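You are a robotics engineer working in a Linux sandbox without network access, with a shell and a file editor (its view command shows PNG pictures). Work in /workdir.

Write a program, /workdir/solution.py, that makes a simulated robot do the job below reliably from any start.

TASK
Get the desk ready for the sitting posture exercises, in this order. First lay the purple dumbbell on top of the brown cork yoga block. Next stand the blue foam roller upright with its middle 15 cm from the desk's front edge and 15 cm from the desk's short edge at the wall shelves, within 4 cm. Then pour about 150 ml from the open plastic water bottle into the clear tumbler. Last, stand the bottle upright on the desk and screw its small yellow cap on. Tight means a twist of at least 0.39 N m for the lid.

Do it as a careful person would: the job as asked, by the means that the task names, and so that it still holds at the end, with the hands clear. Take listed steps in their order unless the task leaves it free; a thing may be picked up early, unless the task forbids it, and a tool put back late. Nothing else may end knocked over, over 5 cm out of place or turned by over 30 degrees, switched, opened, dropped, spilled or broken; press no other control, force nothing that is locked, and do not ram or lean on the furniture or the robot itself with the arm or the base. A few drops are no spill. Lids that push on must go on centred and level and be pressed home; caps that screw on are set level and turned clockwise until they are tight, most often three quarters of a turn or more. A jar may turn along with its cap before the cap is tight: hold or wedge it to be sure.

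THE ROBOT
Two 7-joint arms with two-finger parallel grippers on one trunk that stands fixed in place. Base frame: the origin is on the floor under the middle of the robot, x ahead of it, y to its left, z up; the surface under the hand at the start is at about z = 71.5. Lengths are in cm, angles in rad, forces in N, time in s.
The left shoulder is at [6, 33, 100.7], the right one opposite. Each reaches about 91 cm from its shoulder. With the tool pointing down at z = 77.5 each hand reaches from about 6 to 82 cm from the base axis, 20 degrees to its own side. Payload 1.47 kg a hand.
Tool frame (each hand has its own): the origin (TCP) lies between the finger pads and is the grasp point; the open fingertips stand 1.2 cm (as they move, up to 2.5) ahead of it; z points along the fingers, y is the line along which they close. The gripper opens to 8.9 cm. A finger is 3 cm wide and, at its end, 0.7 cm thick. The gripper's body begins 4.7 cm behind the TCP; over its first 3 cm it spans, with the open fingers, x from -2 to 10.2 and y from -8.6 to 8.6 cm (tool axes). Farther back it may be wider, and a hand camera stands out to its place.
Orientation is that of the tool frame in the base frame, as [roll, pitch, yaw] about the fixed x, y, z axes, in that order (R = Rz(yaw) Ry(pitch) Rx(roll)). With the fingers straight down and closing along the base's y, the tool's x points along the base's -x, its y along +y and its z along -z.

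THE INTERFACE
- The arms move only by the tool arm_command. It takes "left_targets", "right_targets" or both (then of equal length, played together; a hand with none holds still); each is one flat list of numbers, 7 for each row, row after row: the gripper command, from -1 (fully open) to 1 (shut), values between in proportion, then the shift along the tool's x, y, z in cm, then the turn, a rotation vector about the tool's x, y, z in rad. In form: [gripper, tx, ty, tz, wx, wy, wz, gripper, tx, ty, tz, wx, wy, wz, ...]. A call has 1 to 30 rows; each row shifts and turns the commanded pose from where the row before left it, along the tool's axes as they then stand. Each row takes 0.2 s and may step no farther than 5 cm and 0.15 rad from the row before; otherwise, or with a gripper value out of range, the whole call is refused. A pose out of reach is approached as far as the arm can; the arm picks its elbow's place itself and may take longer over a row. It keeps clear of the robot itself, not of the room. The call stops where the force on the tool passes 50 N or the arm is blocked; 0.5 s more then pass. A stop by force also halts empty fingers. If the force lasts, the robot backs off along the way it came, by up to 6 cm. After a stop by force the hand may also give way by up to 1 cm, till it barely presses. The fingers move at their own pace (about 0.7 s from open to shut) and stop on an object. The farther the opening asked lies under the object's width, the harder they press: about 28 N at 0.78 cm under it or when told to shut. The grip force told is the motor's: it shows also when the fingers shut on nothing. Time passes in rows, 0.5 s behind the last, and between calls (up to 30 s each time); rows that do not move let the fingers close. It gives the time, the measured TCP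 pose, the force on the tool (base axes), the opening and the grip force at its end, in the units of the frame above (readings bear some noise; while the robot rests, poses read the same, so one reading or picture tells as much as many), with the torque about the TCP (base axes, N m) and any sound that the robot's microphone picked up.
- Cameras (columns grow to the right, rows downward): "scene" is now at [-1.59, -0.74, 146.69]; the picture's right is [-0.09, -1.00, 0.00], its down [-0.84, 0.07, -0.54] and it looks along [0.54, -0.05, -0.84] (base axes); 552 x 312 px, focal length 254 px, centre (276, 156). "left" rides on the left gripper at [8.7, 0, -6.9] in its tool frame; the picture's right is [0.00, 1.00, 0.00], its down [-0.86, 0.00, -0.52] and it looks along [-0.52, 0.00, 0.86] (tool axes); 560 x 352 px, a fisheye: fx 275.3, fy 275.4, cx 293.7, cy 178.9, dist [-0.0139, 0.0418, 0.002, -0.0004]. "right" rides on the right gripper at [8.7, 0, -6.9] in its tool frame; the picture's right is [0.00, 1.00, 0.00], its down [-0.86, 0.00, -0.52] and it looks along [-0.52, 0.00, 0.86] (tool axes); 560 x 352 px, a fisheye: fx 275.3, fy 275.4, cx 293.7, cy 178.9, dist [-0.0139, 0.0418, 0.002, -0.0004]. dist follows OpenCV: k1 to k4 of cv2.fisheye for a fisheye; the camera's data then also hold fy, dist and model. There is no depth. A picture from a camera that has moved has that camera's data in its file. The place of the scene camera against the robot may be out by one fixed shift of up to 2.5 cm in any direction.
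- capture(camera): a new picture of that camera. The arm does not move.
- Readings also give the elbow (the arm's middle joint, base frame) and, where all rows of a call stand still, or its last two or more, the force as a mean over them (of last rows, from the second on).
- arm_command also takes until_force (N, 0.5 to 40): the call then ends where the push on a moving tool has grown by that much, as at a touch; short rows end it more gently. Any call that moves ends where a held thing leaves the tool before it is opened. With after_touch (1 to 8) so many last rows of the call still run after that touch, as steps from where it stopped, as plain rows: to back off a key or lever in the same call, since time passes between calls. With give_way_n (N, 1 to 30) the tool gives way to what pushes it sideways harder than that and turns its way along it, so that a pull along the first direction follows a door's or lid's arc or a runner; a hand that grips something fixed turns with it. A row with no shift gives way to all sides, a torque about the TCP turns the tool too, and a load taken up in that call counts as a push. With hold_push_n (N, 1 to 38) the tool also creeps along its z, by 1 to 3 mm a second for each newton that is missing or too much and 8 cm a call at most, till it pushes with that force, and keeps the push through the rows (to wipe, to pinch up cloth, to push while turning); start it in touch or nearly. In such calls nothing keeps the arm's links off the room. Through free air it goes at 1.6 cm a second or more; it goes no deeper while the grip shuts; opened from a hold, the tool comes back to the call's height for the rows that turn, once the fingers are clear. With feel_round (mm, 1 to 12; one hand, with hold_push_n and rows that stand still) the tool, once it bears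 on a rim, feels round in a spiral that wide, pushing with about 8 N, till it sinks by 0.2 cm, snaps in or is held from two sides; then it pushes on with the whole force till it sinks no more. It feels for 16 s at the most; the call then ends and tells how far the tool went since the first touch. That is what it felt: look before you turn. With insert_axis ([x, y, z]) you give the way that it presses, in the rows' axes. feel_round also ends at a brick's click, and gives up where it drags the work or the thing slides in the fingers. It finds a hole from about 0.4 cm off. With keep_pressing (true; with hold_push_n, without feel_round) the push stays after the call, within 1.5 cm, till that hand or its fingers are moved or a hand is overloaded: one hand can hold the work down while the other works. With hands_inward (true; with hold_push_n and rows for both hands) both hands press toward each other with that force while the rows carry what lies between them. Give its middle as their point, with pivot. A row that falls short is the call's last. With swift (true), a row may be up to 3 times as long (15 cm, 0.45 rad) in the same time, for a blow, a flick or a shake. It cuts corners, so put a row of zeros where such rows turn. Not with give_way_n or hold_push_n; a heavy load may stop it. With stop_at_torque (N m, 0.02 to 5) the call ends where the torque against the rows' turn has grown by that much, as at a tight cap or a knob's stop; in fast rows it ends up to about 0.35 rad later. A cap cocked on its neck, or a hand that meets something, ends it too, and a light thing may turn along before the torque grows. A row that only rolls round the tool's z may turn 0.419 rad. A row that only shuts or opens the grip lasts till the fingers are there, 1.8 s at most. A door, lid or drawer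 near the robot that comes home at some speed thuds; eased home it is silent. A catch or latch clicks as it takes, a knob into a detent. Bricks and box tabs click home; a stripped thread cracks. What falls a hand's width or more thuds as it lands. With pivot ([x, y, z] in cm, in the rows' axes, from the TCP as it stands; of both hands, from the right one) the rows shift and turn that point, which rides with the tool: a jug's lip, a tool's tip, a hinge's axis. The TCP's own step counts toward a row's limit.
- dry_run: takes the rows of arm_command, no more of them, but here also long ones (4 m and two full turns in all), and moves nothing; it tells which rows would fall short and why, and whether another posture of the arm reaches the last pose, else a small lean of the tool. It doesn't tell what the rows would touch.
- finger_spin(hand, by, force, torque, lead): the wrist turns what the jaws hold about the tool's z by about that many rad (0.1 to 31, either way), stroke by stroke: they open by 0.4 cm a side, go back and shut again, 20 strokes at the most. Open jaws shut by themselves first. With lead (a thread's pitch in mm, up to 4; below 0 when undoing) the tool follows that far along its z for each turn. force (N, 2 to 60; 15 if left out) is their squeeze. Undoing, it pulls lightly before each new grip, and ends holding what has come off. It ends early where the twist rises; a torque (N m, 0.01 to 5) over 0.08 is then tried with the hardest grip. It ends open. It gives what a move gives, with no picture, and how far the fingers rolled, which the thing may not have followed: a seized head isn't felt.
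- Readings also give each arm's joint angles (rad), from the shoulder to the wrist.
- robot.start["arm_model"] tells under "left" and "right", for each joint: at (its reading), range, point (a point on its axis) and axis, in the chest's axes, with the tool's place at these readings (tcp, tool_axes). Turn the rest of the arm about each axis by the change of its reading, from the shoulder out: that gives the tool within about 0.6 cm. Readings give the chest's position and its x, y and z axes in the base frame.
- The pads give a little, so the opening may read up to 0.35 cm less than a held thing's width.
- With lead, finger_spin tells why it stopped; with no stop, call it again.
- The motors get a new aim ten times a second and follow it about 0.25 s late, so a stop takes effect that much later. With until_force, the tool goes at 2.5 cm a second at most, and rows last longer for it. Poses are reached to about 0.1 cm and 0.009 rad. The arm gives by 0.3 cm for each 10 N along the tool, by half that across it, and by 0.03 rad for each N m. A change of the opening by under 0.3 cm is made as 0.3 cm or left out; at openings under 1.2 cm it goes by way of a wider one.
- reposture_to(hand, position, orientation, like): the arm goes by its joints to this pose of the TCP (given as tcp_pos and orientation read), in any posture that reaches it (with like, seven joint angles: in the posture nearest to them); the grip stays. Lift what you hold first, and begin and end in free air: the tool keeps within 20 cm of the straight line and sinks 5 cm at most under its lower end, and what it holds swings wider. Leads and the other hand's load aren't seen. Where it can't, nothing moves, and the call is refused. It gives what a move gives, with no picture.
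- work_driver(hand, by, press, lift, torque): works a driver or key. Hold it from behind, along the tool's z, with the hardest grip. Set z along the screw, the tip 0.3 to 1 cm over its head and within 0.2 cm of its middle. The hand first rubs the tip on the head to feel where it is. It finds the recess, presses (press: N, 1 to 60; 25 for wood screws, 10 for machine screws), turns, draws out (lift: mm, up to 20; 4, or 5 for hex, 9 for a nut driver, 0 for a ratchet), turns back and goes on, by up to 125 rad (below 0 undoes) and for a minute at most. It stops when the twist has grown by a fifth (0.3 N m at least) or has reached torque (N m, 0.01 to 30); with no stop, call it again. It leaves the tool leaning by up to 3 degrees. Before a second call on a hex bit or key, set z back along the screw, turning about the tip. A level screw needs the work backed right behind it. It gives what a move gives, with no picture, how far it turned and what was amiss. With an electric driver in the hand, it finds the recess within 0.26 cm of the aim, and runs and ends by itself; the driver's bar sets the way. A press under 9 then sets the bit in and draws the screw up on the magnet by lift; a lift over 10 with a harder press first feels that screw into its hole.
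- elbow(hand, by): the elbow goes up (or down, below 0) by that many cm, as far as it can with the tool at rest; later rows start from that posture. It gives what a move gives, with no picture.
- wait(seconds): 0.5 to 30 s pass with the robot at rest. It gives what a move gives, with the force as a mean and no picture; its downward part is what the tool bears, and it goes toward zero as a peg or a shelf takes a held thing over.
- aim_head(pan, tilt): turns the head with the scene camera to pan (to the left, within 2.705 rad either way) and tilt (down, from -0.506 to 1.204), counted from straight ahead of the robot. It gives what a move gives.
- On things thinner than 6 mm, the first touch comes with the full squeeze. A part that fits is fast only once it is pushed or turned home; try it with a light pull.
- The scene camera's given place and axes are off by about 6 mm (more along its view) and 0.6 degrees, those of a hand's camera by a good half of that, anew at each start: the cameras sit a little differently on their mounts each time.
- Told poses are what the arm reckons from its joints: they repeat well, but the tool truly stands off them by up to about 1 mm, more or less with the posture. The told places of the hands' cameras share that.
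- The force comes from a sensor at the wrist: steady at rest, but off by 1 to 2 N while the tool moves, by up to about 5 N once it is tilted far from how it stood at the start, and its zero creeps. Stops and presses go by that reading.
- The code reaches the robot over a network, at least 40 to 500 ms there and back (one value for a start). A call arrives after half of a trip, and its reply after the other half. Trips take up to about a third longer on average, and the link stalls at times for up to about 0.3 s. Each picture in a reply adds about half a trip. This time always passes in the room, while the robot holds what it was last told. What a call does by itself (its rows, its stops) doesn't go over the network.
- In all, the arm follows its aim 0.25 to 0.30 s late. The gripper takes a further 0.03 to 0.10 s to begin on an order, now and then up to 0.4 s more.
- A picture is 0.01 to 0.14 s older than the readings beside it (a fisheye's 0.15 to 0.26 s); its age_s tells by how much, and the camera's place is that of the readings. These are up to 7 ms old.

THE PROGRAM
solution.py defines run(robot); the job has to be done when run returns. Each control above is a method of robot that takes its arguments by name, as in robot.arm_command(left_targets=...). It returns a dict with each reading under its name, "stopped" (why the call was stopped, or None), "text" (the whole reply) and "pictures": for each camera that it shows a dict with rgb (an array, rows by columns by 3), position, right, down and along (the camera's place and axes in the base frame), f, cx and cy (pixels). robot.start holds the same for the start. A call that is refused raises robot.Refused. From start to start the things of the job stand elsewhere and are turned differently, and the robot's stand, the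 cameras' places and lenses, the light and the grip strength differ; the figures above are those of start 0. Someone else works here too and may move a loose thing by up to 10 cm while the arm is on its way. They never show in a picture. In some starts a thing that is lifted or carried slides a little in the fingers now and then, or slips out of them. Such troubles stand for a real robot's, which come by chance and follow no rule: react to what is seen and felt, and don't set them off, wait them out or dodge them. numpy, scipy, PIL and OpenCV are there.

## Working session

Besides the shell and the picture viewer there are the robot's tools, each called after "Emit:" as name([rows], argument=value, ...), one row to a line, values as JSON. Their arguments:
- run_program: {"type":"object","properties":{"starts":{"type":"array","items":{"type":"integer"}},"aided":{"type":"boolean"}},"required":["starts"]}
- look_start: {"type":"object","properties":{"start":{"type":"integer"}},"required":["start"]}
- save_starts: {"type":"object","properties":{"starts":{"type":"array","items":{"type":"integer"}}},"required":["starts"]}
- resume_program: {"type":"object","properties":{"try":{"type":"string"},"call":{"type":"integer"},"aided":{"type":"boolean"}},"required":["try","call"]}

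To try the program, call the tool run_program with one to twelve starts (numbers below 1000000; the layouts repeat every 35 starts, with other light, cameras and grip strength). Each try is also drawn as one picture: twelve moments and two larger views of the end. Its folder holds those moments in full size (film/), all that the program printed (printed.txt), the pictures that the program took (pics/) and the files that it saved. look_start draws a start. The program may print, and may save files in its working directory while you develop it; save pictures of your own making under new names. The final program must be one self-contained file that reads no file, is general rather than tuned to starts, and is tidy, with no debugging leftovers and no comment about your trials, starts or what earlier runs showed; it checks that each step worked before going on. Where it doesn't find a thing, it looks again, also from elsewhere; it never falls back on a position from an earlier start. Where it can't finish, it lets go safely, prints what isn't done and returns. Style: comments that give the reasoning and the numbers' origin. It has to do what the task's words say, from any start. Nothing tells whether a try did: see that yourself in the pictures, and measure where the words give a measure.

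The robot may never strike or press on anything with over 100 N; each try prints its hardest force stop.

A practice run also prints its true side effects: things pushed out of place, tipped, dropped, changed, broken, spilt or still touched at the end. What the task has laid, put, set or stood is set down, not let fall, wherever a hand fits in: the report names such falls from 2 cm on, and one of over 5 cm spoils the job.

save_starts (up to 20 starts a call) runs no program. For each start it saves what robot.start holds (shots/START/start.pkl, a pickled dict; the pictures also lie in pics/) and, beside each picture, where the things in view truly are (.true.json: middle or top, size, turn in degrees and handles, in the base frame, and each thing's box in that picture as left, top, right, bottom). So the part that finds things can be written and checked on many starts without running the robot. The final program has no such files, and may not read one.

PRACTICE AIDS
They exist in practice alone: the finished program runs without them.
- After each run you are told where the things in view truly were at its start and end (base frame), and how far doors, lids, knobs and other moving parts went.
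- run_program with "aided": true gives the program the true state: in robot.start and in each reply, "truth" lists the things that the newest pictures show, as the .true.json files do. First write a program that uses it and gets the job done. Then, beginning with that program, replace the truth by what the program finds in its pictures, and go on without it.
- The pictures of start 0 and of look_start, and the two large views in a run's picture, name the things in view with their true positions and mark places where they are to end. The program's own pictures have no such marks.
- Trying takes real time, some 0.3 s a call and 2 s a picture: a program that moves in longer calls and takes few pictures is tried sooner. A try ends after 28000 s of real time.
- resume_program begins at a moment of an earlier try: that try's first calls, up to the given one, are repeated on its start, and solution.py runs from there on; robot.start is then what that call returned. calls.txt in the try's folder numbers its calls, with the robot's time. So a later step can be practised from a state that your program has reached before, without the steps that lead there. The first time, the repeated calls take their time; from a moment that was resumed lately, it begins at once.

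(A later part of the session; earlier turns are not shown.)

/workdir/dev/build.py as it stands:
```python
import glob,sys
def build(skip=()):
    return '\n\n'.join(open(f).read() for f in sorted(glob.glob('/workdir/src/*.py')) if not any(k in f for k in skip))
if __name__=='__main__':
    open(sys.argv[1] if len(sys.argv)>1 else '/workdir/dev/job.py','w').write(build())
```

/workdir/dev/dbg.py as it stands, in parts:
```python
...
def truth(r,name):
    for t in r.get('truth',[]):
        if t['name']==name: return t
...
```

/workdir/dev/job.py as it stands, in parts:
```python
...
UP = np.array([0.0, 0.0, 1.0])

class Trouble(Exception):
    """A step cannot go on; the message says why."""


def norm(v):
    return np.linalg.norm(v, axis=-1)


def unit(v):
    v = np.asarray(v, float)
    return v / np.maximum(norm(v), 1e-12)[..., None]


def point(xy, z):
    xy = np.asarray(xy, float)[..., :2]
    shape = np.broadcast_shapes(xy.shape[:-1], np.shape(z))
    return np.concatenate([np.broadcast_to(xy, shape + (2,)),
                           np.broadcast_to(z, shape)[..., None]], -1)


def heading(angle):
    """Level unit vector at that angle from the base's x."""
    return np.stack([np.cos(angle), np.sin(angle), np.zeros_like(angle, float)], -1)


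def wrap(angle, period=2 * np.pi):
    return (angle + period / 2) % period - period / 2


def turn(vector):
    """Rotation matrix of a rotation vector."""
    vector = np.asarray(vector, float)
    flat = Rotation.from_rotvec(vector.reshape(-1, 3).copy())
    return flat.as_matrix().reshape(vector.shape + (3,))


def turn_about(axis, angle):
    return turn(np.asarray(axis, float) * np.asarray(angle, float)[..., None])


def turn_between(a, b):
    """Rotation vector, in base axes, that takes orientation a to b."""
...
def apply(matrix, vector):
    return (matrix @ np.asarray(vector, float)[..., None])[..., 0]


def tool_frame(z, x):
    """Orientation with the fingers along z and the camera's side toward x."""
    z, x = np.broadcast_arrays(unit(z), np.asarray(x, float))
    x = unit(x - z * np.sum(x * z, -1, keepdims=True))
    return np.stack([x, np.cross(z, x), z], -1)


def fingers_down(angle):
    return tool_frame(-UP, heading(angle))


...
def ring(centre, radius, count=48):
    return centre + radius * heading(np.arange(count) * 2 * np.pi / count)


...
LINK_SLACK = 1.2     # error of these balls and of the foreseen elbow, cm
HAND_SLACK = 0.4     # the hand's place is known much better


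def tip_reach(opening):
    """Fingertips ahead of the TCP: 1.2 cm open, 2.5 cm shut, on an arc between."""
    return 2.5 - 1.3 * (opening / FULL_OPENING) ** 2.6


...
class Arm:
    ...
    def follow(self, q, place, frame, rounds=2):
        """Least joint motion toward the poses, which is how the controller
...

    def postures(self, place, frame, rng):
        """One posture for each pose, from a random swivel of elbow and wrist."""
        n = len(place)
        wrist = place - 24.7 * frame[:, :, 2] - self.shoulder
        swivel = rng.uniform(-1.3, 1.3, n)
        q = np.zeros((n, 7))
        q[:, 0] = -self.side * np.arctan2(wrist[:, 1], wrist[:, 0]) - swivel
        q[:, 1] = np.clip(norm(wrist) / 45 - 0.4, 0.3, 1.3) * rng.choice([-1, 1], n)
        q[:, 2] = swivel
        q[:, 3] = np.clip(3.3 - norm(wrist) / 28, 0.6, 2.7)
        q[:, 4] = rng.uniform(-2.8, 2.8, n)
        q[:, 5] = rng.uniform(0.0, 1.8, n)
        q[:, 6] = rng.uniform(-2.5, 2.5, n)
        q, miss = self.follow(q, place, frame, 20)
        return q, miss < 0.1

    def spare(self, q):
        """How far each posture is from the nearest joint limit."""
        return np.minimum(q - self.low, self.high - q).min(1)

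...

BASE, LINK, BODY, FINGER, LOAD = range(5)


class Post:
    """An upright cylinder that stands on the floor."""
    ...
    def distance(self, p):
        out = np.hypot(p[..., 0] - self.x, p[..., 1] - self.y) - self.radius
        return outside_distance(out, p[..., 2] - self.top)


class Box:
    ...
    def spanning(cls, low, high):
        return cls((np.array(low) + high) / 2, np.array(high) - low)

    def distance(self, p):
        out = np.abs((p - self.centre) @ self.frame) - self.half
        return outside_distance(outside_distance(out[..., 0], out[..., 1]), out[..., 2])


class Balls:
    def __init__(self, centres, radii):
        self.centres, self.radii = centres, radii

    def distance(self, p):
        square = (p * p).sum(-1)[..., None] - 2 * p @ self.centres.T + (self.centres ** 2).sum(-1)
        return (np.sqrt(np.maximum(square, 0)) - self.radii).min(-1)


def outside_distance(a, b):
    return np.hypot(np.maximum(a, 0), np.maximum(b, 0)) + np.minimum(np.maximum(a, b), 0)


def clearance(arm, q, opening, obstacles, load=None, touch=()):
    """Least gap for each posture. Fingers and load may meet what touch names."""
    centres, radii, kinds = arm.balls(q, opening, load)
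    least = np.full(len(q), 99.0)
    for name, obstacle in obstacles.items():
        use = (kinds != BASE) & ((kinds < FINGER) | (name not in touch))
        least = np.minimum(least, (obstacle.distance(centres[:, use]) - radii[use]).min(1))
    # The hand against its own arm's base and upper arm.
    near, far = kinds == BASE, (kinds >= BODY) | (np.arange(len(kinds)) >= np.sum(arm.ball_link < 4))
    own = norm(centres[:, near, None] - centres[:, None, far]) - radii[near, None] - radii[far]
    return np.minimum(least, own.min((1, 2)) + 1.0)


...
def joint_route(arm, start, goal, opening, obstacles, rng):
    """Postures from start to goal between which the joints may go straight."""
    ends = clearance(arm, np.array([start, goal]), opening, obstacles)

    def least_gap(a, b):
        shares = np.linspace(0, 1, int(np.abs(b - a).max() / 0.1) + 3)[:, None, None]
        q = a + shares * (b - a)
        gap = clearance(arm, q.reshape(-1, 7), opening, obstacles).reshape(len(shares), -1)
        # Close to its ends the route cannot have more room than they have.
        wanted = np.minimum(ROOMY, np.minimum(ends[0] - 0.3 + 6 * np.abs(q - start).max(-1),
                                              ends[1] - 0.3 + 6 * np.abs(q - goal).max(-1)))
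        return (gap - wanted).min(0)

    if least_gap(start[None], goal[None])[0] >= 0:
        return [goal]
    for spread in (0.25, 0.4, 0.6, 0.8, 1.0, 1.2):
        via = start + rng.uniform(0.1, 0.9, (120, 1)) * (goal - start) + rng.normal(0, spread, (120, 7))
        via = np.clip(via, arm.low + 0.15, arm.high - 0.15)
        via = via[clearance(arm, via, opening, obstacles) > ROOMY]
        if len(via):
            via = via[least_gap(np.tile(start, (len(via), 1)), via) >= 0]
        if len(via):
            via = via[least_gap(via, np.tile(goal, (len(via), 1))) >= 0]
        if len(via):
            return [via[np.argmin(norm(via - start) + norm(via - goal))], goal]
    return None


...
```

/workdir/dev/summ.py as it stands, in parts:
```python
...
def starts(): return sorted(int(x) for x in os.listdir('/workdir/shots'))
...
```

```bash
cd /workdir && cat > src/00_head.py <<'E'
from collections import namedtuple

import cv2
import numpy as np
from scipy import ndimage, optimize
from scipy.spatial.transform import Rotation

# Given with the robot (cm).
DESK_Z = 71.5
FULL_OPENING = 8.9
CAMERA_IN_TOOL = np.array([8.7, 0.0, -6.9])
CAMERA_LEAN = 0.543          # the hand camera looks this far (rad) toward the fingers' line

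# Given with the task.
ROLLER_FROM_EDGES, ROLLER_TOLERANCE = 15.0, 4.0
POUR_ML = 150.0
CAP_TORQUE = 0.5             # 0.39 N m is tight; the rest covers the wrist sensor's error

# Sizes of the things (cm), measured in the hand cameras' pictures.
BELL_LENGTH, BELL_HEAD_LENGTH, BELL_FLATS, BELL_HANDLE = 16.8, 3.6, 5.2, 2.9
BLOCK_SIZE = np.array([22.8, 12.0, 7.5])
ROLLER_RADIUS, ROLLER_BORE, ROLLER_HEIGHT = 6.9, 5.2, 30.0
BOTTLE_RADIUS, BOTTLE_HEIGHT, BOTTLE_LIP = 3.2, 21.3, 1.25
COLLAR_RADIUS, COLLAR_HEIGHT = 1.55, 19.8      # the yellow ring under the thread
GLASS_RADIUS, GLASS_HEIGHT = 3.95, 9.2
CAP_RADIUS, CAP_HEIGHT = 1.6, 1.3
CAP_SEAT = 20.3              # the cap's lower edge over the desk when it sits on the neck
E
python3 - <<'E'
p='/workdir/src/10_geometry.py'
s=open(p).read()
s=s.replace('''class Trouble(Exception):
    """A step cannot go on; the message says why."""
''','''class Again(Exception):
    """This attempt at a step failed; a fresh one may work."""


class Trouble(Exception):
    """The job cannot go on; the message says why."""
''')
open(p,'w').write(s)
E
cat > src/30_plan.py <<'E'
# ----------------------------------------------------------------------------
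# Rehearsing motions on the model.
# ----------------------------------------------------------------------------

ROOMY = 2.5          # more clearance than this earns nothing more, cm

# A straight move of the tool to a pose. load: balls round the held thing, in
# tool axes. touch: what fingers and load may meet. ignore: what is no obstacle.
Step = namedtuple("Step", "place frame opening load touch ignore", defaults=(None, (), ()))


class Rehearsal:
    """Plays steps for many alternatives at once. Each keeps its least
    clearance; one that is out of reach or runs into something drops out."""

    def __init__(self, arm, q, obstacles, alive=True):
        self.arm, self.obstacles = arm, obstacles
        self.first, self.q = q, q.copy()
        self.alive = np.ones(len(q), bool) & alive
        self.gap = np.full(len(q), ROOMY)
        self.spare = np.full(len(q), 0.4)
        self.travel = np.zeros(len(q))
        self.trail = []          # the balls that the first alternative sweeps

    def play(self, step):
        n, live = len(self.q), np.flatnonzero(self.alive)
        if not len(live):
            return
        obstacles = {name: o for name, o in self.obstacles.items() if name not in step.ignore}
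        place, frame = np.zeros((n, 3)), np.tile(np.eye(3), (n, 1, 1))
        place[live], frame[live] = self.arm.pose(self.q[live])
        shift, spin = step.place - place, turn_between(frame, step.frame)
        count = int(max(norm(shift[live]).max() / 3.5, norm(spin[live]).max() / 0.17)) + 1
        for share in np.arange(1, count + 1) / count:
            q, miss = self.arm.follow(self.q[live], place[live] + share * shift[live],
                                      turn(share * spin[live]) @ frame[live])
            load = step.load if step.load is None or step.load.ndim == 2 else step.load[live]
            gap = clearance(self.arm, q, step.opening, obstacles, load, step.touch)
            if n == 1:
                self.trail.append(Balls.round(self.arm, q, step.opening, load))
            stride = np.abs(q - self.q[live]).max(1)
            self.q[live] = q
            self.travel[live] += stride
            self.gap[live] = np.minimum(self.gap[live], gap)
            self.spare[live] = np.minimum(self.spare[live], self.arm.spare(q))
            # A long stride of a joint for a short step of the tool means a singular posture.
            self.alive[live] = (miss < 0.08) & (gap > -1.5) & (stride < 0.5) & (self.spare[live] > 0.1)
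            live = np.flatnonzero(self.alive)
            if not len(live):
                break

    def cost(self):
        """Touching counts most, then a joint near its limit, then joint travel."""
        cost = (2.0 * (ROOMY - self.gap) + 20 * np.maximum(0.3 - self.gap, 0)
                + 12 * (0.4 - self.spare) + 0.25 * self.travel)
        return np.where(self.alive, cost, np.inf)


class Motion:
    """A family of ways to do one thing with one hand. A subclass gives the
    spans of its free choices, its steps for any choices and what it prefers."""

    spans = {}
    in_hand = ()         # the choices that a grip fixes
    samples = 3000
    least_gap = -0.4     # the balls have that much slack even on the hand

    def __init__(self, arm, room):
        self.arm, self.room = arm, room
        self.low, self.high = np.array(list(self.spans.values()), float).T
        self.choice = self.posture = None

    def steps(self, c):
        raise NotImplementedError

    def dislike(self, c):
        return 0.0

    def named(self, choices):
        return dict(zip(self.spans, choices.T))

    def pose(self, name):
        step = self.steps(self.named(self.choice[None]))[name]
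        return np.reshape(step.place, 3), np.reshape(step.frame, (3, 3))

    def rehearse(self, choices, q, obstacles, begin=None, alive=True):
        steps = self.steps(self.named(choices))
        rehearsal = Rehearsal(self.arm, q, obstacles, alive)
        for name in list(steps)[list(steps).index(begin) if begin else 0:]:
            rehearsal.play(steps[name])
        return rehearsal

    def draw(self, n, rng):
        """Choices from the whole spans; half of them keep nearer to zero."""
        choices = rng.uniform(self.low, self.high, (n, len(self.low)))
        return choices * np.where(rng.random((n, 1)) < 0.5, rng.random(choices.shape), 1)

    def vary(self, choices, share, rng):
        return np.clip(choices + share * (self.high - self.low) * rng.normal(size=choices.shape),
                       self.low, self.high)

    def plan(self, q_now, obstacles, rng):
        """Picks the choices and the posture to begin in: a wide draw, then
        two rounds of variations on the best. Tells whether there is a way."""
        choices, q = self.draw(self.samples, rng), None
        for share in (0.08, 0.04, None):
            first = next(iter(self.steps(self.named(choices)).values()))
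            place = np.broadcast_to(first.place, (len(choices), 3))
            frame = np.broadcast_to(first.frame, (len(choices), 3, 3))
            q, miss = self.arm.follow(self.arm.guess(place, frame, rng) if q is None else q, place, frame, 16)
            rehearsal = self.rehearse(choices, q, obstacles, alive=miss < 0.1)
            # With the upper arm upright two joints share an axis, and reposture_to may split them otherwise.
            cost = (rehearsal.cost() + self.dislike(self.named(choices))
                    + 0.4 * norm(q - q_now) + 10 * np.maximum(0.25 - np.abs(q[:, 1]), 0))
            best = np.argsort(cost)[:min(20, np.isfinite(cost).sum())]
            if not len(best):
                return False
            if share:
                more = np.repeat(best, 400 // len(best))
                choices = np.vstack([choices[best], self.vary(choices[more], share, rng)])
                q = np.vstack([q[best], q[more] + rng.normal(0, 2 * share, (len(more), 7))])
        self.choice, self.posture = choices[best[0]], q[best[0]]
        self.report = (round(float(cost[best[0]]), 1), round(float(rehearsal.gap[best[0]]), 1))  # DEV
        return rehearsal.gap[best[0]] > self.least_gap

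    def adapt(self, q_now, obstacles, rng, begin=None, keep=()):
        """Plans the steps from begin on for the arm as it stands, with the
        choices in keep unchanged. Tells whether there is a way."""
        free = np.array([name not in keep for name in self.spans])
        known = self.choice is not None
        old = self.choice if known else np.zeros(len(free))
        for n in (1, 600):
            choices = np.vstack([old, self.vary(np.tile(old, (n // 2, 1)), 0.06, rng), self.draw(n // 2, rng)])
            choices = np.where(free, choices, old)
            rehearsal = self.rehearse(choices, np.tile(q_now, (len(choices), 1)), obstacles, begin)
            cost = rehearsal.cost() + self.dislike(self.named(choices))
            best = np.argmin(cost)
            good = np.isfinite(cost[best]) and rehearsal.gap[best] > (1.0 if n == 1 else self.least_gap)
            if good and (known or n > 1):
                self.choice = choices[best]
                return True
        return False

    def swept(self, obstacles):
        """The space that the planned way needs."""
        return Balls.joined(self.rehearse(self.choice[None], self.posture[None], obstacles).trail)


def joint_route(arm, start, goal, opening, obstacles, rng, direct=True):
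    """Postures from start to goal between which the joints may go straight."""
    ends = clearance(arm, np.array([start, goal]), opening, obstacles)

    def is_clear(a, b):
        a, b = np.broadcast_arrays(a, b)
        shares = np.linspace(0, 1, int(np.abs(b - a).max() / 0.1) + 3)[:, None, None]
        q = a + shares * (b - a)
        gap = clearance(arm, q.reshape(-1, 7), opening, obstacles).reshape(len(shares), -1)
        # Close to its ends the route cannot have more room than they have.
        wanted = np.minimum(ROOMY, np.minimum(ends[0] - 0.3 + 6 * np.abs(q - start).max(-1),
                                              ends[1] - 0.3 + 6 * np.abs(q - goal).max(-1)))
        return (gap >= wanted).all(0)

    if direct and is_clear(start[None], goal)[0]:
        return [goal]
    for spread in (0.25, 0.4, 0.6, 0.8, 1.0, 1.2):
        via = start + rng.uniform(0.1, 0.9, (120, 1)) * (goal - start) + rng.normal(0, spread, (120, 7))
        via = np.clip(via, arm.low + 0.15, arm.high - 0.15)
        via = via[clearance(arm, via, opening, obstacles) > ROOMY]
        if len(via):
            via = via[is_clear(start, via)]
        if len(via):
            via = via[is_clear(via, goal)]
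        if len(via):
            return [via[np.argmin(norm(via - start) + norm(via - goal))], goal]
    return None
E
python3 - <<'E'
p='/workdir/src/20_arm.py'
s=open(p).read()
a=s.index('    def postures('); b=s.index('    def spare(')
s=s[:a]+'''    def guess(self, place, frame, rng):
        """A rough posture for each pose, with a random swivel of elbow and wrist."""
        n = len(place)
        wrist = place - 24.7 * frame[:, :, 2] - self.shoulder
        swivel = rng.uniform(-1.3, 1.3, n)
        return np.stack([-self.side * np.arctan2(wrist[:, 1], wrist[:, 0]) - swivel,
                         np.clip(norm(wrist) / 45 - 0.4, 0.3, 1.3) * rng.choice([-1, 1], n), swivel,
                         np.clip(3.3 - norm(wrist) / 28, 0.6, 2.7), rng.uniform(-2.8, 2.8, n),
                         rng.uniform(0.0, 1.8, n), rng.uniform(-2.5, 2.5, n)], -1)

'''+s[b:]
s=s.replace('''        self.centres, self.radii = centres, radii

''','''        self.centres, self.radii = centres, radii

    @classmethod
    def round(cls, arm, q, opening, load=None):
        centres, radii, _ = arm.balls(np.reshape(q, (1, 7)), opening, load)
        return cls(centres[0], radii)

    @classmethod
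    def joined(cls, many):
        """One set for all, thinned to the largest ball in each 3 cm cell."""
        centres, radii = np.vstack([b.centres for b in many]), np.hstack([b.radii for b in many])
        order = np.argsort(-radii)
        keep = order[np.unique(np.round(centres[order] / 3), axis=0, return_index=True)[1]]
        return cls(centres[keep], radii[keep] + 1)

''')
s=s.replace('''        square = (p * p).sum(-1)[..., None] - 2 * p @ self.centres.T + (self.centres ** 2).sum(-1)
        return (np.sqrt(np.maximum(square, 0)) - self.radii).min(-1)
''','''        flat, least = np.float32(p).reshape(-1, 3), []
        for part in np.array_split(flat, len(flat) // 2000 + 1):
            square = (part * part).sum(1)[:, None] - 2 * part @ self.centres.T + (self.centres ** 2).sum(1)
            least.append((np.sqrt(np.maximum(square, 0)) - self.radii).min(1))
        return np.concatenate(least).reshape(p.shape[:-1])
''')
s=s.replace('''BASE, LINK, BODY, FINGER, LOAD = range(5)


''','')
s=s.replace('''HAND_SLACK = 0.4     # the hand's place is known much better
''','''HAND_SLACK = 0.4     # the hand's place is known much better
BASE, LINK, BODY, FINGER, LOAD = range(5)      # kinds of balls
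''')
s=s.replace('''        use = (kinds != BASE) & ((kinds < FINGER) | (name not in touch))
''','''        # The base and upper arm reach nothing but the other arm.
        use = ((kinds != BASE) | isinstance(obstacle, Balls)) & ((kinds < FINGER) | (name not in touch))
''')
open(p,'w').write(s)
E
cat > src/60_room.py <<'E'
# ----------------------------------------------------------------------------
# What stands where.
# ----------------------------------------------------------------------------

ROUND_THINGS = {"roller": (ROLLER_RADIUS, ROLLER_HEIGHT), "bottle": (BOTTLE_RADIUS, BOTTLE_HEIGHT),
                "tumbler": (GLASS_RADIUS, GLASS_HEIGHT), "cap": (CAP_RADIUS, CAP_HEIGHT)}


class Room:
    """The latest sighting of each thing: its x, y and turn."""

    def __init__(self):
        self.corner = None       # the desk's front edge (x) and its edge at the shelves (y)
        self.at = {}
        self.bell_floor = DESK_Z     # the level that the dumbbell lies on

    def roller_goal(self):
        return self.corner + (ROLLER_FROM_EDGES, -ROLLER_FROM_EDGES)

    def solid(self, name):
        at = self.at[name]
        if name == "dumbbell":
            return Box(point(at, self.bell_floor + BELL_FLATS / 2), (BELL_LENGTH, 5.9, BELL_FLATS), at[2])
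        if name == "block":
            return Box(point(at, DESK_Z + BLOCK_SIZE[2] / 2), BLOCK_SIZE, at[2])
        radius, height = ROUND_THINGS[name]
        return Post(at, radius, DESK_Z + height)

    def obstacles(self):
        front, left = self.corner

        def zone(behind_front, right_of_left, top):
            return Box.spanning((front + behind_front, left - 150, 0),
                                (front + 200, left - right_of_left, DESK_Z + top))

        # The rear of the desk carries other equipment in rising rows; it and the
        # shelves are kept clear as whole zones, measured from the desk's corner.
        return {
            "desk": zone(0, 0, 0),
            "timer": zone(28, 51, 5.5),
            "low row": zone(31, 24, 7),
            "middle row": zone(40, 65, 13),
            "back row": zone(59, 48, 32),
            "pedal exerciser": zone(28, 110, 32),
            "shelves": Box.spanning((front + 45, left + 7, 0), (300, 300, 300)),
            "wall cupboard": Box.spanning((front + 38, left - 5, DESK_Z + 59), (300, 300, 300)),
            "robot's deck": Box.spanning((-20, -50, 0), (16, 50, 74.5)),
            "head": Post((-7, 0), 7, 165),
            **{name: self.solid(name) for name in self.at},
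        }
E
cat > src/65_motions.py <<'E'
# ----------------------------------------------------------------------------
# The motions of the job.
# ----------------------------------------------------------------------------

LOW = ("desk", "timer", "low row", "cap")      # what fingers come close to down at the desk


def in_tool(balls, place, frame):
    """Balls given in the base frame (m by 4), as seen from each of the tool poses."""
    centres = (balls[:, :3] - place[..., None, :]) @ frame
    return np.concatenate([centres, np.broadcast_to(balls[:, 3:], centres.shape[:-1] + (1,))], -1)


def upright_balls(at, shape):
    return np.array([(at[0], at[1], DESK_Z + z, radius) for z, radius in shape])


def level(x, y):
    return point(np.stack([x, y], -1), 0.0)


def camera_pose(eye, target, top):
    """Tool pose that puts the hand camera at eye, looking at target, with top up in the picture."""
    frame = tool_frame(target - eye, top) @ turn((0, CAMERA_LEAN, 0))
    return eye - apply(frame, CAMERA_IN_TOOL), frame


class Watch(Motion):
    """Stand where the hand's camera sees the given points past the blockers."""

    samples = 2500
    least_gap = 1.5

    def __init__(self, arm, room, points, blockers, slope=(0.45, 1.2), distance=(28, 65), unlike=()):
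        self.spans = {"bearing": (-np.pi, np.pi), "slope": slope, "distance": distance, "roll": (-np.pi, np.pi)}
        super().__init__(arm, room)
        self.points, self.blockers, self.unlike = points, blockers, unlike

    def draw(self, n, rng):
        return rng.uniform(self.low, self.high, (n, len(self.low)))

    def eye(self, c):
        outward = heading(c["bearing"]) * np.cos(c["slope"])[:, None] + UP * np.sin(c["slope"])[:, None]
        return self.points.mean(0) + outward * c["distance"][:, None]

    def steps(self, c):
        eye, target = self.eye(c), self.points.mean(0)
        top = apply(turn_about(unit(target - eye), c["roll"]), UP)
        return {"watch": Step(*camera_pose(eye, target, top), FULL_OPENING)}

    def dislike(self, c):
        eye = self.eye(c)
        shares = np.linspace(0.06, 0.85, 12)[:, None, None, None]
        sight = self.points + shares * (eye[:, None] - self.points)
        hidden = np.zeros(sight.shape[1:3], bool)
        for blocker in self.blockers:
            hidden |= (blocker.distance(sight) < 0).any(0)
        same = sum(np.maximum(25 - norm(eye - other), 0) for other in self.unlike)
        return 40 * hidden.mean(1) + 0.12 * c["distance"] + 0.5 * same


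class BackOff(Motion):
    """Draw the open fingers straight back from a thing, then rise to free air."""

    spans = {"rise": (0, 18), "ahead": (-12, 12), "aside": (-12, 12)}
    least_gap = -1.4

    def __init__(self, arm, room, pose, opening, thing):
        super().__init__(arm, room)
        self.start, self.opening, self.thing = pose, opening, thing

    def steps(self, c):
        place, frame = self.start
        back = place - 8 * frame[:, 2] + UP * 1.5
        away = back + level(c["ahead"], c["aside"]) + UP * c["rise"][:, None]
        return {"back": Step(back, frame, self.opening, None, LOW + ("block",), (self.thing,)),
                "away": Step(away, frame, self.opening)}

    def dislike(self, c):
        return 0.6 * (18 - c["rise"]) + 0.1 * np.hypot(c["ahead"], c["aside"])


class LayDumbbell(Motion):
    """Take the handle across its middle and lay it along the block's middle."""

    spans = {"flip": (-1, 1), "roll": (-0.5, 0.5), "pitch": (-0.55, 0.55), "turn": (-np.pi, np.pi),
             "skew": (-0.3, 0.3), "ahead": (-8, 25), "aside": (-20, 12), "higher": (0, 28)}
    in_hand = ("flip", "roll", "pitch")
    samples = 4000
    opening = 5.0        # 1 cm to spare on each side of the handle
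    lift = 11.0          # clears the block (7.5) and the desk's low row (7)

    def grasp(self, c, xy, yaw, floor):
        """Fingers leaning by roll and pitch, as deep as they can go with their
        lowest corner 0.3 cm over the floor."""
        along = heading(yaw + np.pi * (c["flip"] > 0))
        frame = turn_about(along, c["roll"]) @ turn_about(np.cross(UP, along), c["pitch"]) @ tool_frame(-UP, along)
        sink = np.abs(frame[:, 2, :])
        lowest = sink @ (1.5, self.opening / 2 + 0.7, tip_reach(BELL_HANDLE))
        back = np.maximum(lowest + 0.3 - BELL_FLATS / 2, 0.3) / sink[:, 2]
        return point(xy, floor + BELL_FLATS / 2) - back[:, None] * frame[..., 2], frame

    def steps(self, c):
        at, goal, floor = self.room.at["dumbbell"], self.room.at["block"], self.room.bell_floor
        place, frame = self.grasp(c, at, at[2], floor)
        swing = c["turn"] + wrap(goal[2] - at[2] - c["turn"], np.pi) + c["skew"]
        laid, laid_frame = self.grasp(c, goal, at[2] + swing, DESK_Z + BLOCK_SIZE[2])
        lift = self.lift - (floor - DESK_Z)
        up = place + lift * (UP - frame[..., 2] * (1, 1, 0))
        near, over = place - 6 * frame[..., 2], point(laid, up[:, 2])
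        via = (up + over) / 2 + level(c["ahead"], c["aside"]) + UP * c["higher"][:, None]
        middle, along = point(at, floor + BELL_FLATS / 2), heading(at[2])
        load = in_tool(np.array([(*(middle + s * along), r) for s, r in
                                 ((-6.4, 3.0), (-2, 1.6), (2, 1.6), (6.4, 3.0))]), place, frame)
        held, low = ("dumbbell",), LOW + ("block",)
        return {"hover": Step(near + 1.1 * (up - place), frame, self.opening),
                "near": Step(near, frame, self.opening, None, low + held),
                "grasp": Step(place, frame, self.opening, None, low, held),
                "up": Step(up, frame, BELL_HANDLE, load, low, held),
                "via": Step(via, turn_about(UP, swing / 2) @ frame, BELL_HANDLE, load, (), held),
                "over": Step(over, laid_frame, BELL_HANDLE, load, (), held),
                "down": Step(laid, laid_frame, self.opening, load, low, held),
                "off": Step(laid - 8 * laid_frame[..., 2], laid_frame, self.opening, None, low, held)}

    def dislike(self, c):
        return (8 * c["roll"] ** 2 + 6 * c["pitch"] ** 2 + 15 * c["skew"] ** 2 + 0.2 * c["higher"]
                + 0.02 * np.hypot(c["ahead"], c["aside"]))


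class StandRoller(Motion):
    """The roller is wider than the jaws but hollow: take it by its wall, from
    above, and carry it just clear of the desk."""

    spans = {"side": (-np.pi, np.pi), "flip": (-1, 1), "spin": (-0.4, 0.4), "ahead": (-14, 14),
             "aside": (-14, 14), "off_x": (-2, 2), "off_y": (-2, 2)}
    in_hand = ("side", "flip")
    opening = 5.0
    lift = 2.5
    depth = 1.5          # TCP under the rim: the pads hold 4 cm, the camera stays 3 cm clear

    def grasp(self, c, xy, spin):
        side = c["side"] + spin
        place = point(xy, DESK_Z + ROLLER_HEIGHT - self.depth) + heading(side) * (ROLLER_RADIUS + ROLLER_BORE) / 2
        return place, fingers_down(side + np.where(c["flip"] > 0, 1, -1) * np.pi / 2)

    def steps(self, c):
        at, lift = self.room.at["roller"], self.lift * UP
        goal = point(self.room.roller_goal(), 0.0) + level(c["off_x"], c["off_y"])
        place, frame = self.grasp(c, at, 0.0)
        via, via_frame = self.grasp(c, (goal + point(at, 0.0)) / 2 + level(c["ahead"], c["aside"]), c["spin"] / 2)
        stood, stood_frame = self.grasp(c, goal, c["spin"])
        load = in_tool(upright_balls(at, [(z, ROLLER_RADIUS) for z in (2, 7, 14, 21)]), place, frame)
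        held, wall = ("roller",), ROLLER_RADIUS - ROLLER_BORE
        return {"hover": Step(place + 15 * UP, frame, self.opening),
                "near": Step(place + 7 * UP, frame, self.opening),
                "grasp": Step(place, frame, self.opening, None, (), held),
                "up": Step(place + lift, frame, wall, load, LOW + ("block", "dumbbell"), held),
                "via": Step(via + lift, via_frame, wall, load, ("desk",), held),
                "over": Step(stood + lift, stood_frame, wall, load, ("desk",), held),
                "down": Step(stood, stood_frame, wall, load, ("desk",), held),
                "off": Step(stood + 9 * UP, stood_frame, self.opening, None, (), held)}

    def dislike(self, c):
        return 3 * np.hypot(c["off_x"], c["off_y"]) + 2 * c["spin"] ** 2 + 0.1 * np.hypot(c["ahead"], c["aside"])


class GripBottle(Motion):
    """Take the bottle from the side."""

    spans = {"approach": (-1.9, 1.9), "pitch": (0, 0.2)}
    in_hand = ("approach", "pitch")
    height = 9.0         # pads well inside the straight part (to 12.5), near the water's middle
    lift = 3.0
    shape = ((2.6, 3.3), (6, 3.3), (9, 3.3), (12, 3.3), (15, 2.7), (17.5, 1.9), (20, 1.7))

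    def __init__(self, arm, room):
        super().__init__(arm, room)
        self.outward = np.arctan2(*(room.at["bottle"][:2] - arm.shoulder[:2])[::-1])

    def grasp(self, c):
        frame = tool_frame(heading(self.outward + c["approach"]) - UP * c["pitch"][:, None], UP)
        return np.tile(point(self.room.at["bottle"], DESK_Z + self.height), (len(frame), 1)), frame

    def steps(self, c):
        place, frame = self.grasp(c)
        near = place - 9 * heading(self.outward + c["approach"]) + 3 * UP
        return {"hover": Step(near + 14 * UP, frame, FULL_OPENING),
                "near": Step(near, frame, FULL_OPENING),
                "grasp": Step(place, frame, FULL_OPENING, None, (), ("bottle",))}


class Pour(GripBottle):
    """Carry the bottle low to the tumbler and tilt it there."""

    spans = {**GripBottle.spans, "spin": (-1.3, 1.3), "toward": (-2.0, 2.0), "ahead": (-12, 12), "aside": (-12, 12)}
    samples = 10000
    steepest = np.radians(96)        # leaves about 40 ml in the bottle

    def __init__(self, arm, room):
        super().__init__(arm, room)
        self.mouth = BOTTLE_HEIGHT - self.height     # from the pads to the lip, along the bottle

    def tilted(self, c, tilt):
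        """Tool pose at that tilt. The lip is over the tumbler from 40 degrees
        on, before even a full bottle runs, and as low as the bottle's foot over
        the desk and its neck over the rim allow."""
        toward = heading(self.outward + c["approach"] + c["spin"] + c["toward"])
        lean = turn(np.cross(UP, toward) * tilt)
        height = max(BOTTLE_HEIGHT * np.cos(tilt) + 2.0 * np.sin(tilt) + np.interp(tilt, (0, 0.9), (self.lift, 1.8)),
                     GLASS_HEIGHT + np.interp(tilt, (1.0, 1.5), (3.6, 2.2)))
        lip = point(self.room.at["tumbler"], DESK_Z + height) - toward * np.interp(tilt, (0, 0.7), (10.5, 1.2))
        return (lip - apply(lean, BOTTLE_LIP * toward + self.mouth * UP),
                lean @ turn_about(UP, c["spin"]) @ self.grasp(c)[1])

    def at_tilt(self, tilt):
        place, frame = self.tilted(self.named(self.choice[None]), tilt)
        return place[0], frame[0]

    def steps(self, c):
        place, frame = self.grasp(c)
        load = in_tool(upright_balls(self.room.at["bottle"], self.shape), place, frame)
        up, beside = place + self.lift * UP, self.tilted(c, 0.0)
        via = (up + beside[0]) / 2 + level(c["ahead"], c["aside"])
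        held = (2 * BOTTLE_RADIUS, load, ("desk", "cap"), ("bottle",))
        steps = {**super().steps(c), "up": Step(up, frame, *held),
                 "via": Step(via, turn_about(UP, c["spin"] / 2) @ frame, *held), "beside": Step(*beside, *held)}
        # The neck has to come close to the rim, so only the body counts from here on.
        for tilt in np.linspace(0, self.steepest, 7)[1:]:
            steps[tilt] = Step(*self.tilted(c, tilt), held[0], load[:, :4], *held[2:])
        return steps

    def dislike(self, c):
        # Tilting about the closing line would leave the weight to the pads' friction alone.
        return 3 * np.cos(c["toward"]) ** 2 + 0.05 * np.hypot(c["ahead"], c["aside"])


class StandBottle(Motion):
    """Set the held, upright bottle down on a free spot, with room round it
    for the hand that fetches the cap."""

    spans = {"to_x": (-30, 30), "to_y": (-45, 45), "spin": (-1.3, 1.3), "ahead": (-10, 10), "aside": (-10, 10)}

    def __init__(self, arm, room, pose, mouth):
        super().__init__(arm, room)
        self.start, self.height = pose, BOTTLE_HEIGHT - mouth

    def spot(self, c):
        return point(self.start[0], DESK_Z + self.height) + level(c["to_x"], c["to_y"])

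    def steps(self, c):
        place, frame = self.start
        balls = upright_balls(place, GripBottle.shape) + (0, 0, place[2] - self.height - DESK_Z, 0)
        held = (2 * BOTTLE_RADIUS, in_tool(balls, place, frame), ("desk",), ("bottle",))
        stood, stood_frame = self.spot(c), turn_about(UP, c["spin"]) @ frame
        over = stood + GripBottle.lift * UP
        via = (place + over) / 2 + level(c["ahead"], c["aside"])
        return {"via": Step(via, turn_about(UP, c["spin"] / 2) @ frame, *held),
                "over": Step(over, stood_frame, *held),
                "down": Step(stood, stood_frame, FULL_OPENING, *held[1:]),
                "off": Step(stood - 8 * stood_frame[..., 2] + 1.5 * UP, stood_frame, FULL_OPENING, None, (), ("bottle",))}

    def dislike(self, c):
        spot, (front, left) = self.spot(c)[:, :2], self.room.corner
        # Midway between the shoulders both arms reach the bottle well.
        cost = 0.15 * norm(spot - (front + 17, -15)) + 0.05 * np.hypot(c["ahead"], c["aside"])
        for name, wanted in (("cap", 13), ("tumbler", 13), ("roller", 26)):
            if name in self.room.at:
                cost = cost + np.maximum(wanted - norm(spot - self.room.at[name][:2]), 0)
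        return cost + 10 * np.maximum(front + 7 - spot[:, 0], 0)


class PutCapOn(Motion):
    """Take the cap from above and bring it onto the neck, with room to twist."""

    spans = {"yaw": (-np.pi, np.pi), "spin": (-1.6, 1.6)}
    in_hand = ("yaw",)
    opening = 5.2
    height = 0.2 + tip_reach(2 * CAP_RADIUS)     # TCP over the cap's lower edge
    stroke = 1.4         # what finger_spin turns the hand by, with a margin

    def steps(self, c):
        place, frame = point(self.room.at["cap"], DESK_Z + self.height), fingers_down(c["yaw"])
        seat, yaw = point(self.room.at["bottle"], DESK_Z + CAP_SEAT + self.height), c["yaw"] + c["spin"]
        on = (self.opening, None, ("bottle",))
        return {"hover": Step(place + 17 * UP, frame, self.opening),
                "near": Step(place + 6 * UP, frame, self.opening),
                "grasp": Step(place, frame, self.opening, None, LOW),
                "up": Step(point(place, seat[2] + 5), frame, 2 * CAP_RADIUS, None, LOW),
                "over": Step(seat + 5 * UP, fingers_down(yaw), *on),
                "down": Step(seat, fingers_down(yaw), *on),
                "one way": Step(seat, fingers_down(yaw - self.stroke), *on),
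                "other way": Step(seat, fingers_down(yaw + self.stroke), *on)}

    def dislike(self, c):
        return 0.3 * np.abs(c["spin"])
E
cat > dev/t5.py <<'E'
import sys,time; sys.path.insert(0,'/workdir/dev')
from job import *; from summ import *
np.set_printoptions(precision=2,suppress=True,linewidth=170)
def room_of(s):
    T=truth(s); r=Room(); top=T['desk']['top']; r.corner=np.array((top[0]-42.5,top[1]+75))
    for k,n in (('dumbbell','dumbbell'),('block','yoga block'),('roller','foam roller'),('bottle','water bottle'),('tumbler','tumbler')):
        r.at[k]=np.array([*T[n]['centre'][:2],np.radians(T[n]['yaw'])])
    r.at['cap']=np.array([r.corner[0]+5,r.corner[1]-50,0]); return r
if __name__=='__main__':
  rng=np.random.default_rng(0)
  for s in [int(x) for x in sys.argv[1:]] or starts():
    if s>34: continue
    d=load(s); A={h:Arm(h,d) for h in ('left','right')}; r=room_of(s); Q={h:np.array(d[h+'_joint angles']) for h in A}
    def base(o): return {'other arm':Balls(np.float32([A[o].shoulder+z*UP for z in (-15,0,8)]),np.float32([9,15,14]))}
    def go(m,tag,extra={}):
        h=m.arm.name; t=time.time(); o='left' if h=='right' else 'right'; ok=m.plan(Q[h],{**r.obstacles(),**base(o),**extra},rng)
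        print(s,tag,ok,getattr(m,'report',''),round(time.time()-t,1),m.choice,flush=True); return ok
    m=LayDumbbell(A['left'],r)
    if go(m,'bell'):
        sw=m.swept(r.obstacles()); pts=point(r.at['block'],79.)+np.array([(a,b,0) for a in (-10,0,10) for b in (-5.5,5.5)])@turn(UP*r.at['block'][2]).T
        go(Watch(A['right'],r,pts,[r.solid('roller')]),'  watch',{'sw':sw})
    r.at['dumbbell']=r.at['block'].copy(); r.bell_floor=79
    go(StandRoller(A['left'],r),'roller'); r.at['roller']=np.array([*r.roller_goal(),0])
    m=Pour(A['left'],r)
    if go(m,'pour'):
        sw=m.swept(r.obstacles()); reh=m.rehearse(m.choice[None],m.posture[None],r.obstacles())
        go(Watch(A['right'],r,ring(point(r.at['tumbler'],75.5),3.3,6),[reh.trail[-2]],(0.45,0.9),(24,55)),'  watch',{'sw':sw})
        P,F=m.pose('beside'); q,_=A['left'].follow(reh.q,P[None],F[None],30)
        sb=StandBottle(A['left'],r,(P,F),m.mouth); ok=sb.adapt(q[0],{**r.obstacles(),**base('right')},rng); 
        if ok: r.at['bottle']=sb.pose('down')[0]*[1,1,0]
        print('  stand',ok,r.at['bottle'])
    m=PutCapOn(A['right'],r)
    if go(m,'cap'):
        reh=m.rehearse(m.choice[None],m.posture[None],r.obstacles())
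        go(GripBottle(A['left'],r),'hold',{'sw':Balls.joined(reh.trail[-28:])})
E
python3 dev/build.py && timeout 550 python3 dev/t5.py 0 1 3 6 16 17 19 29 32
```

```text
0 bell True (6.0, 1.5) 1.7 [ -0.15   0.47   0.01   2.72  -0.01   1.62 -10.15   0.03]
0   watch True (8.4, 2.5) 0.2 [-1.24  1.12 58.67  1.27]
0 roller True (0.9, 2.5) 2.4 [ 2.37  0.42  0.13 -1.02 -0.    0.03  0.02]
0 pour True (2.4, 2.2) 2.2 [-1.06  0.17 -0.08  1.34 -2.13  2.55]
0   watch True (3.4, 2.5) 0.3 [-1.74  0.86 24.   -0.25]
  stand True [ 34.49 -19.44   0.  ]
0 cap True (2.1, 2.5) 3.7 [ 2.42 -0.13]
0 hold False (30.9, -0.9) 0.5 [-1.29  0.13]
1 bell True (6.7, 0.8) 1.7 [  0.44  -0.1   -0.14  -0.18  -0.02   4.43 -18.01   2.73]
1   watch True (8.2, 2.5) 0.2 [-2.15  1.2  57.99 -0.37]
1 roller True (0.7, 2.5) 2.3 [ 2.11  0.15  0.04  0.36 -0.65 -0.01  0.02]
1 pour True (8.4, 0.8) 1.7 [ 0.71  0.14 -0.65 -1.63  1.1   3.75]
1   watch True (3.5, 2.5) 0.4 [-1.06  0.86 24.    0.76]
  stand True [42.35 -7.76  0.  ]
1 cap True (2.3, 2.5) 4.0 [ 2.05 -0.16]
1 hold False (34.7, -1.0) 0.4 [-1.61  0.18]
3 bell True (11.5, 0.7) 1.4 [ 0.19 -0.37  0.46  2.97 -0.01 18.15 -2.15 16.82]
3   watch True (7.4, 2.5) 0.2 [-1.28  0.46 52.11  1.03]
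3 roller True (1.1, 2.5) 2.4 [ 2.25  0.    0.12 -1.1  -3.14  0.04 -0.02]
3 pour True (5.7, 1.4) 1.8 [ 0.71  0.16  0.05 -1.55 -9.32  0.78]
3   watch True (3.5, 2.5) 0.3 [-1.98  0.88 24.   -1.01]
  stand True [ 41.62 -13.87   0.  ]
3 cap True (2.3, 2.5) 3.8 [ 2.03 -0.17]
3 hold False (40.9, -1.2) 0.5 [0.58 0.16]
6 bell True (5.7, 1.5) 2.1 [ -0.71  -0.15  -0.09   0.54   0.12  13.43 -15.81   0.92]
6   watch True (8.1, 2.5) 0.3 [-2.32  1.19 59.7  -0.88]
6 roller True (1.1, 2.5) 2.6 [ 2.29  0.23  0.15 -1.09 -2.04 -0.03 -0.03]
6 pour True (4.5, 1.2) 1.7 [-1.36  0.2   0.36  1.39  5.53  2.7 ]
6   watch True (3.6, 2.5) 0.3 [ 0.72  0.9  24.    1.76]
  stand True [ 31.83 -22.07   0.  ]
6 cap True (4.6, 1.6) 3.4 [0.61 0.24]
6 hold False (43.5, -1.4) 0.4 [-0.83  0.17]
16 bell True (6.1, 1.2) 2.2 [-0.49 -0.2  -0.22 -0.36 -0.05  0.94  1.06  0.  ]
16   watch True (7.1, 2.5) 0.2 [-1.63  0.8  46.63  1.07]
16 roller True (1.0, 2.5) 2.3 [ 1.93  0.02 -0.03 -0.23 -0.81 -0.03 -0.07]
16 pour True (2.2, 2.2) 2.3 [-0.88  0.09  0.14  1.31  0.39 -0.26]
16   watch True (3.3, 2.5) 0.3 [-2.09  0.67 24.   -1.96]
  stand True [ 36.16 -22.09   0.  ]
16 cap True (2.5, 2.5) 3.6 [-0.45  0.06]
16 hold True (6.7, 0.4) 0.6 [0.55 0.01]
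17 bell True (1.7, 2.5) 3.2 [ 0.19  0.03  0.06  2.46 -0.01 13.13  1.41  0.  ]
17   watch True (7.2, 2.4) 0.2 [-1.35  0.48 49.07  1.09]
17 roller True (0.8, 2.5) 2.3 [-1.11 -0.24 -0.21 -1.55  0.   -0.05  0.02]
17 pour True (6.8, 2.2) 1.9 [ 1.15  0.08 -1.29 -1.36  0.44 -5.55]
17   watch True (3.3, 2.5) 0.3 [ 0.41  0.89 24.    1.59]
  stand True [ 42.12 -13.37   0.  ]
17 cap True (2.2, 2.5) 3.9 [ 2.05 -0.26]
17 hold False (41.3, -1.3) 0.4 [0.65 0.17]
19 bell True (6.8, 1.7) 1.9 [ -0.96   0.09  -0.42   0.48   0.06  10.01 -10.05   2.6 ]
19   watch True (6.6, 2.5) 0.2 [-1.35  1.07 43.66  1.01]
19 roller True (1.0, 2.5) 2.2 [ 1.66  0.48 -0.07  1.82  2.37 -0.    0.02]
19 pour True (8.5, 0.2) 1.6 [-1.17  0.2  -0.1   1.16  6.13 -4.63]
19   watch True (3.5, 2.5) 0.3 [-1.71  0.73 24.   -0.45]
  stand True [ 31.67 -20.95   0.  ]
19 cap True (4.6, 1.9) 3.0 [ 2.48 -0.02]
19 hold False (32.7, -0.9) 0.4 [-1.56  0.13]
29 bell True (2.4, 2.4) 1.5 [ 0.58  0.24  0.05 -0.73  0.04  5.28 -1.13  0.  ]
29   watch True (8.2, 2.5) 0.2 [-2.21  1.2  58.55  0.15]
29 roller True (0.9, 2.5) 2.2 [ 2.05  0.13 -0.   -1.82  0.29  0.05  0.  ]
29 pour True (9.3, 1.4) 1.7 [ 0.34  0.17 -0.51 -1.55 -9.24 -0.61]
29   watch True (3.5, 2.5) 0.4 [-1.78  0.87 24.   -0.17]
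  stand True [ 44.76 -17.7    0.  ]
29 cap True (2.2, 2.5) 3.6 [ 2.13 -0.07]
29 hold False (41.4, -1.3) 0.4 [-1.3   0.18]
32 bell True (1.1, 2.5) 2.8 [-0.62  0.    0.07  1.31  0.06  0.77 -0.39  0.  ]
32   watch True (6.4, 2.5) 0.2 [-1.33  0.73 43.5   0.03]
32 roller True (1.2, 2.5) 2.2 [-0.57 -0.57  0.05  1.31  0.77  0.03  0.04]
32 pour True (5.2, 1.9) 1.7 [-0.31  0.07 -0.03  1.45 -0.12 -1.01]
32   watch True (3.7, 2.5) 0.3 [-0.55  0.79 24.    1.88]
  stand True [ 32.65 -23.06   0.  ]
32 cap True (3.8, 1.7) 3.0 [ 2.4  -0.07]
32 hold False (30.9, -0.9) 0.5 [-1.19  0.12]
```

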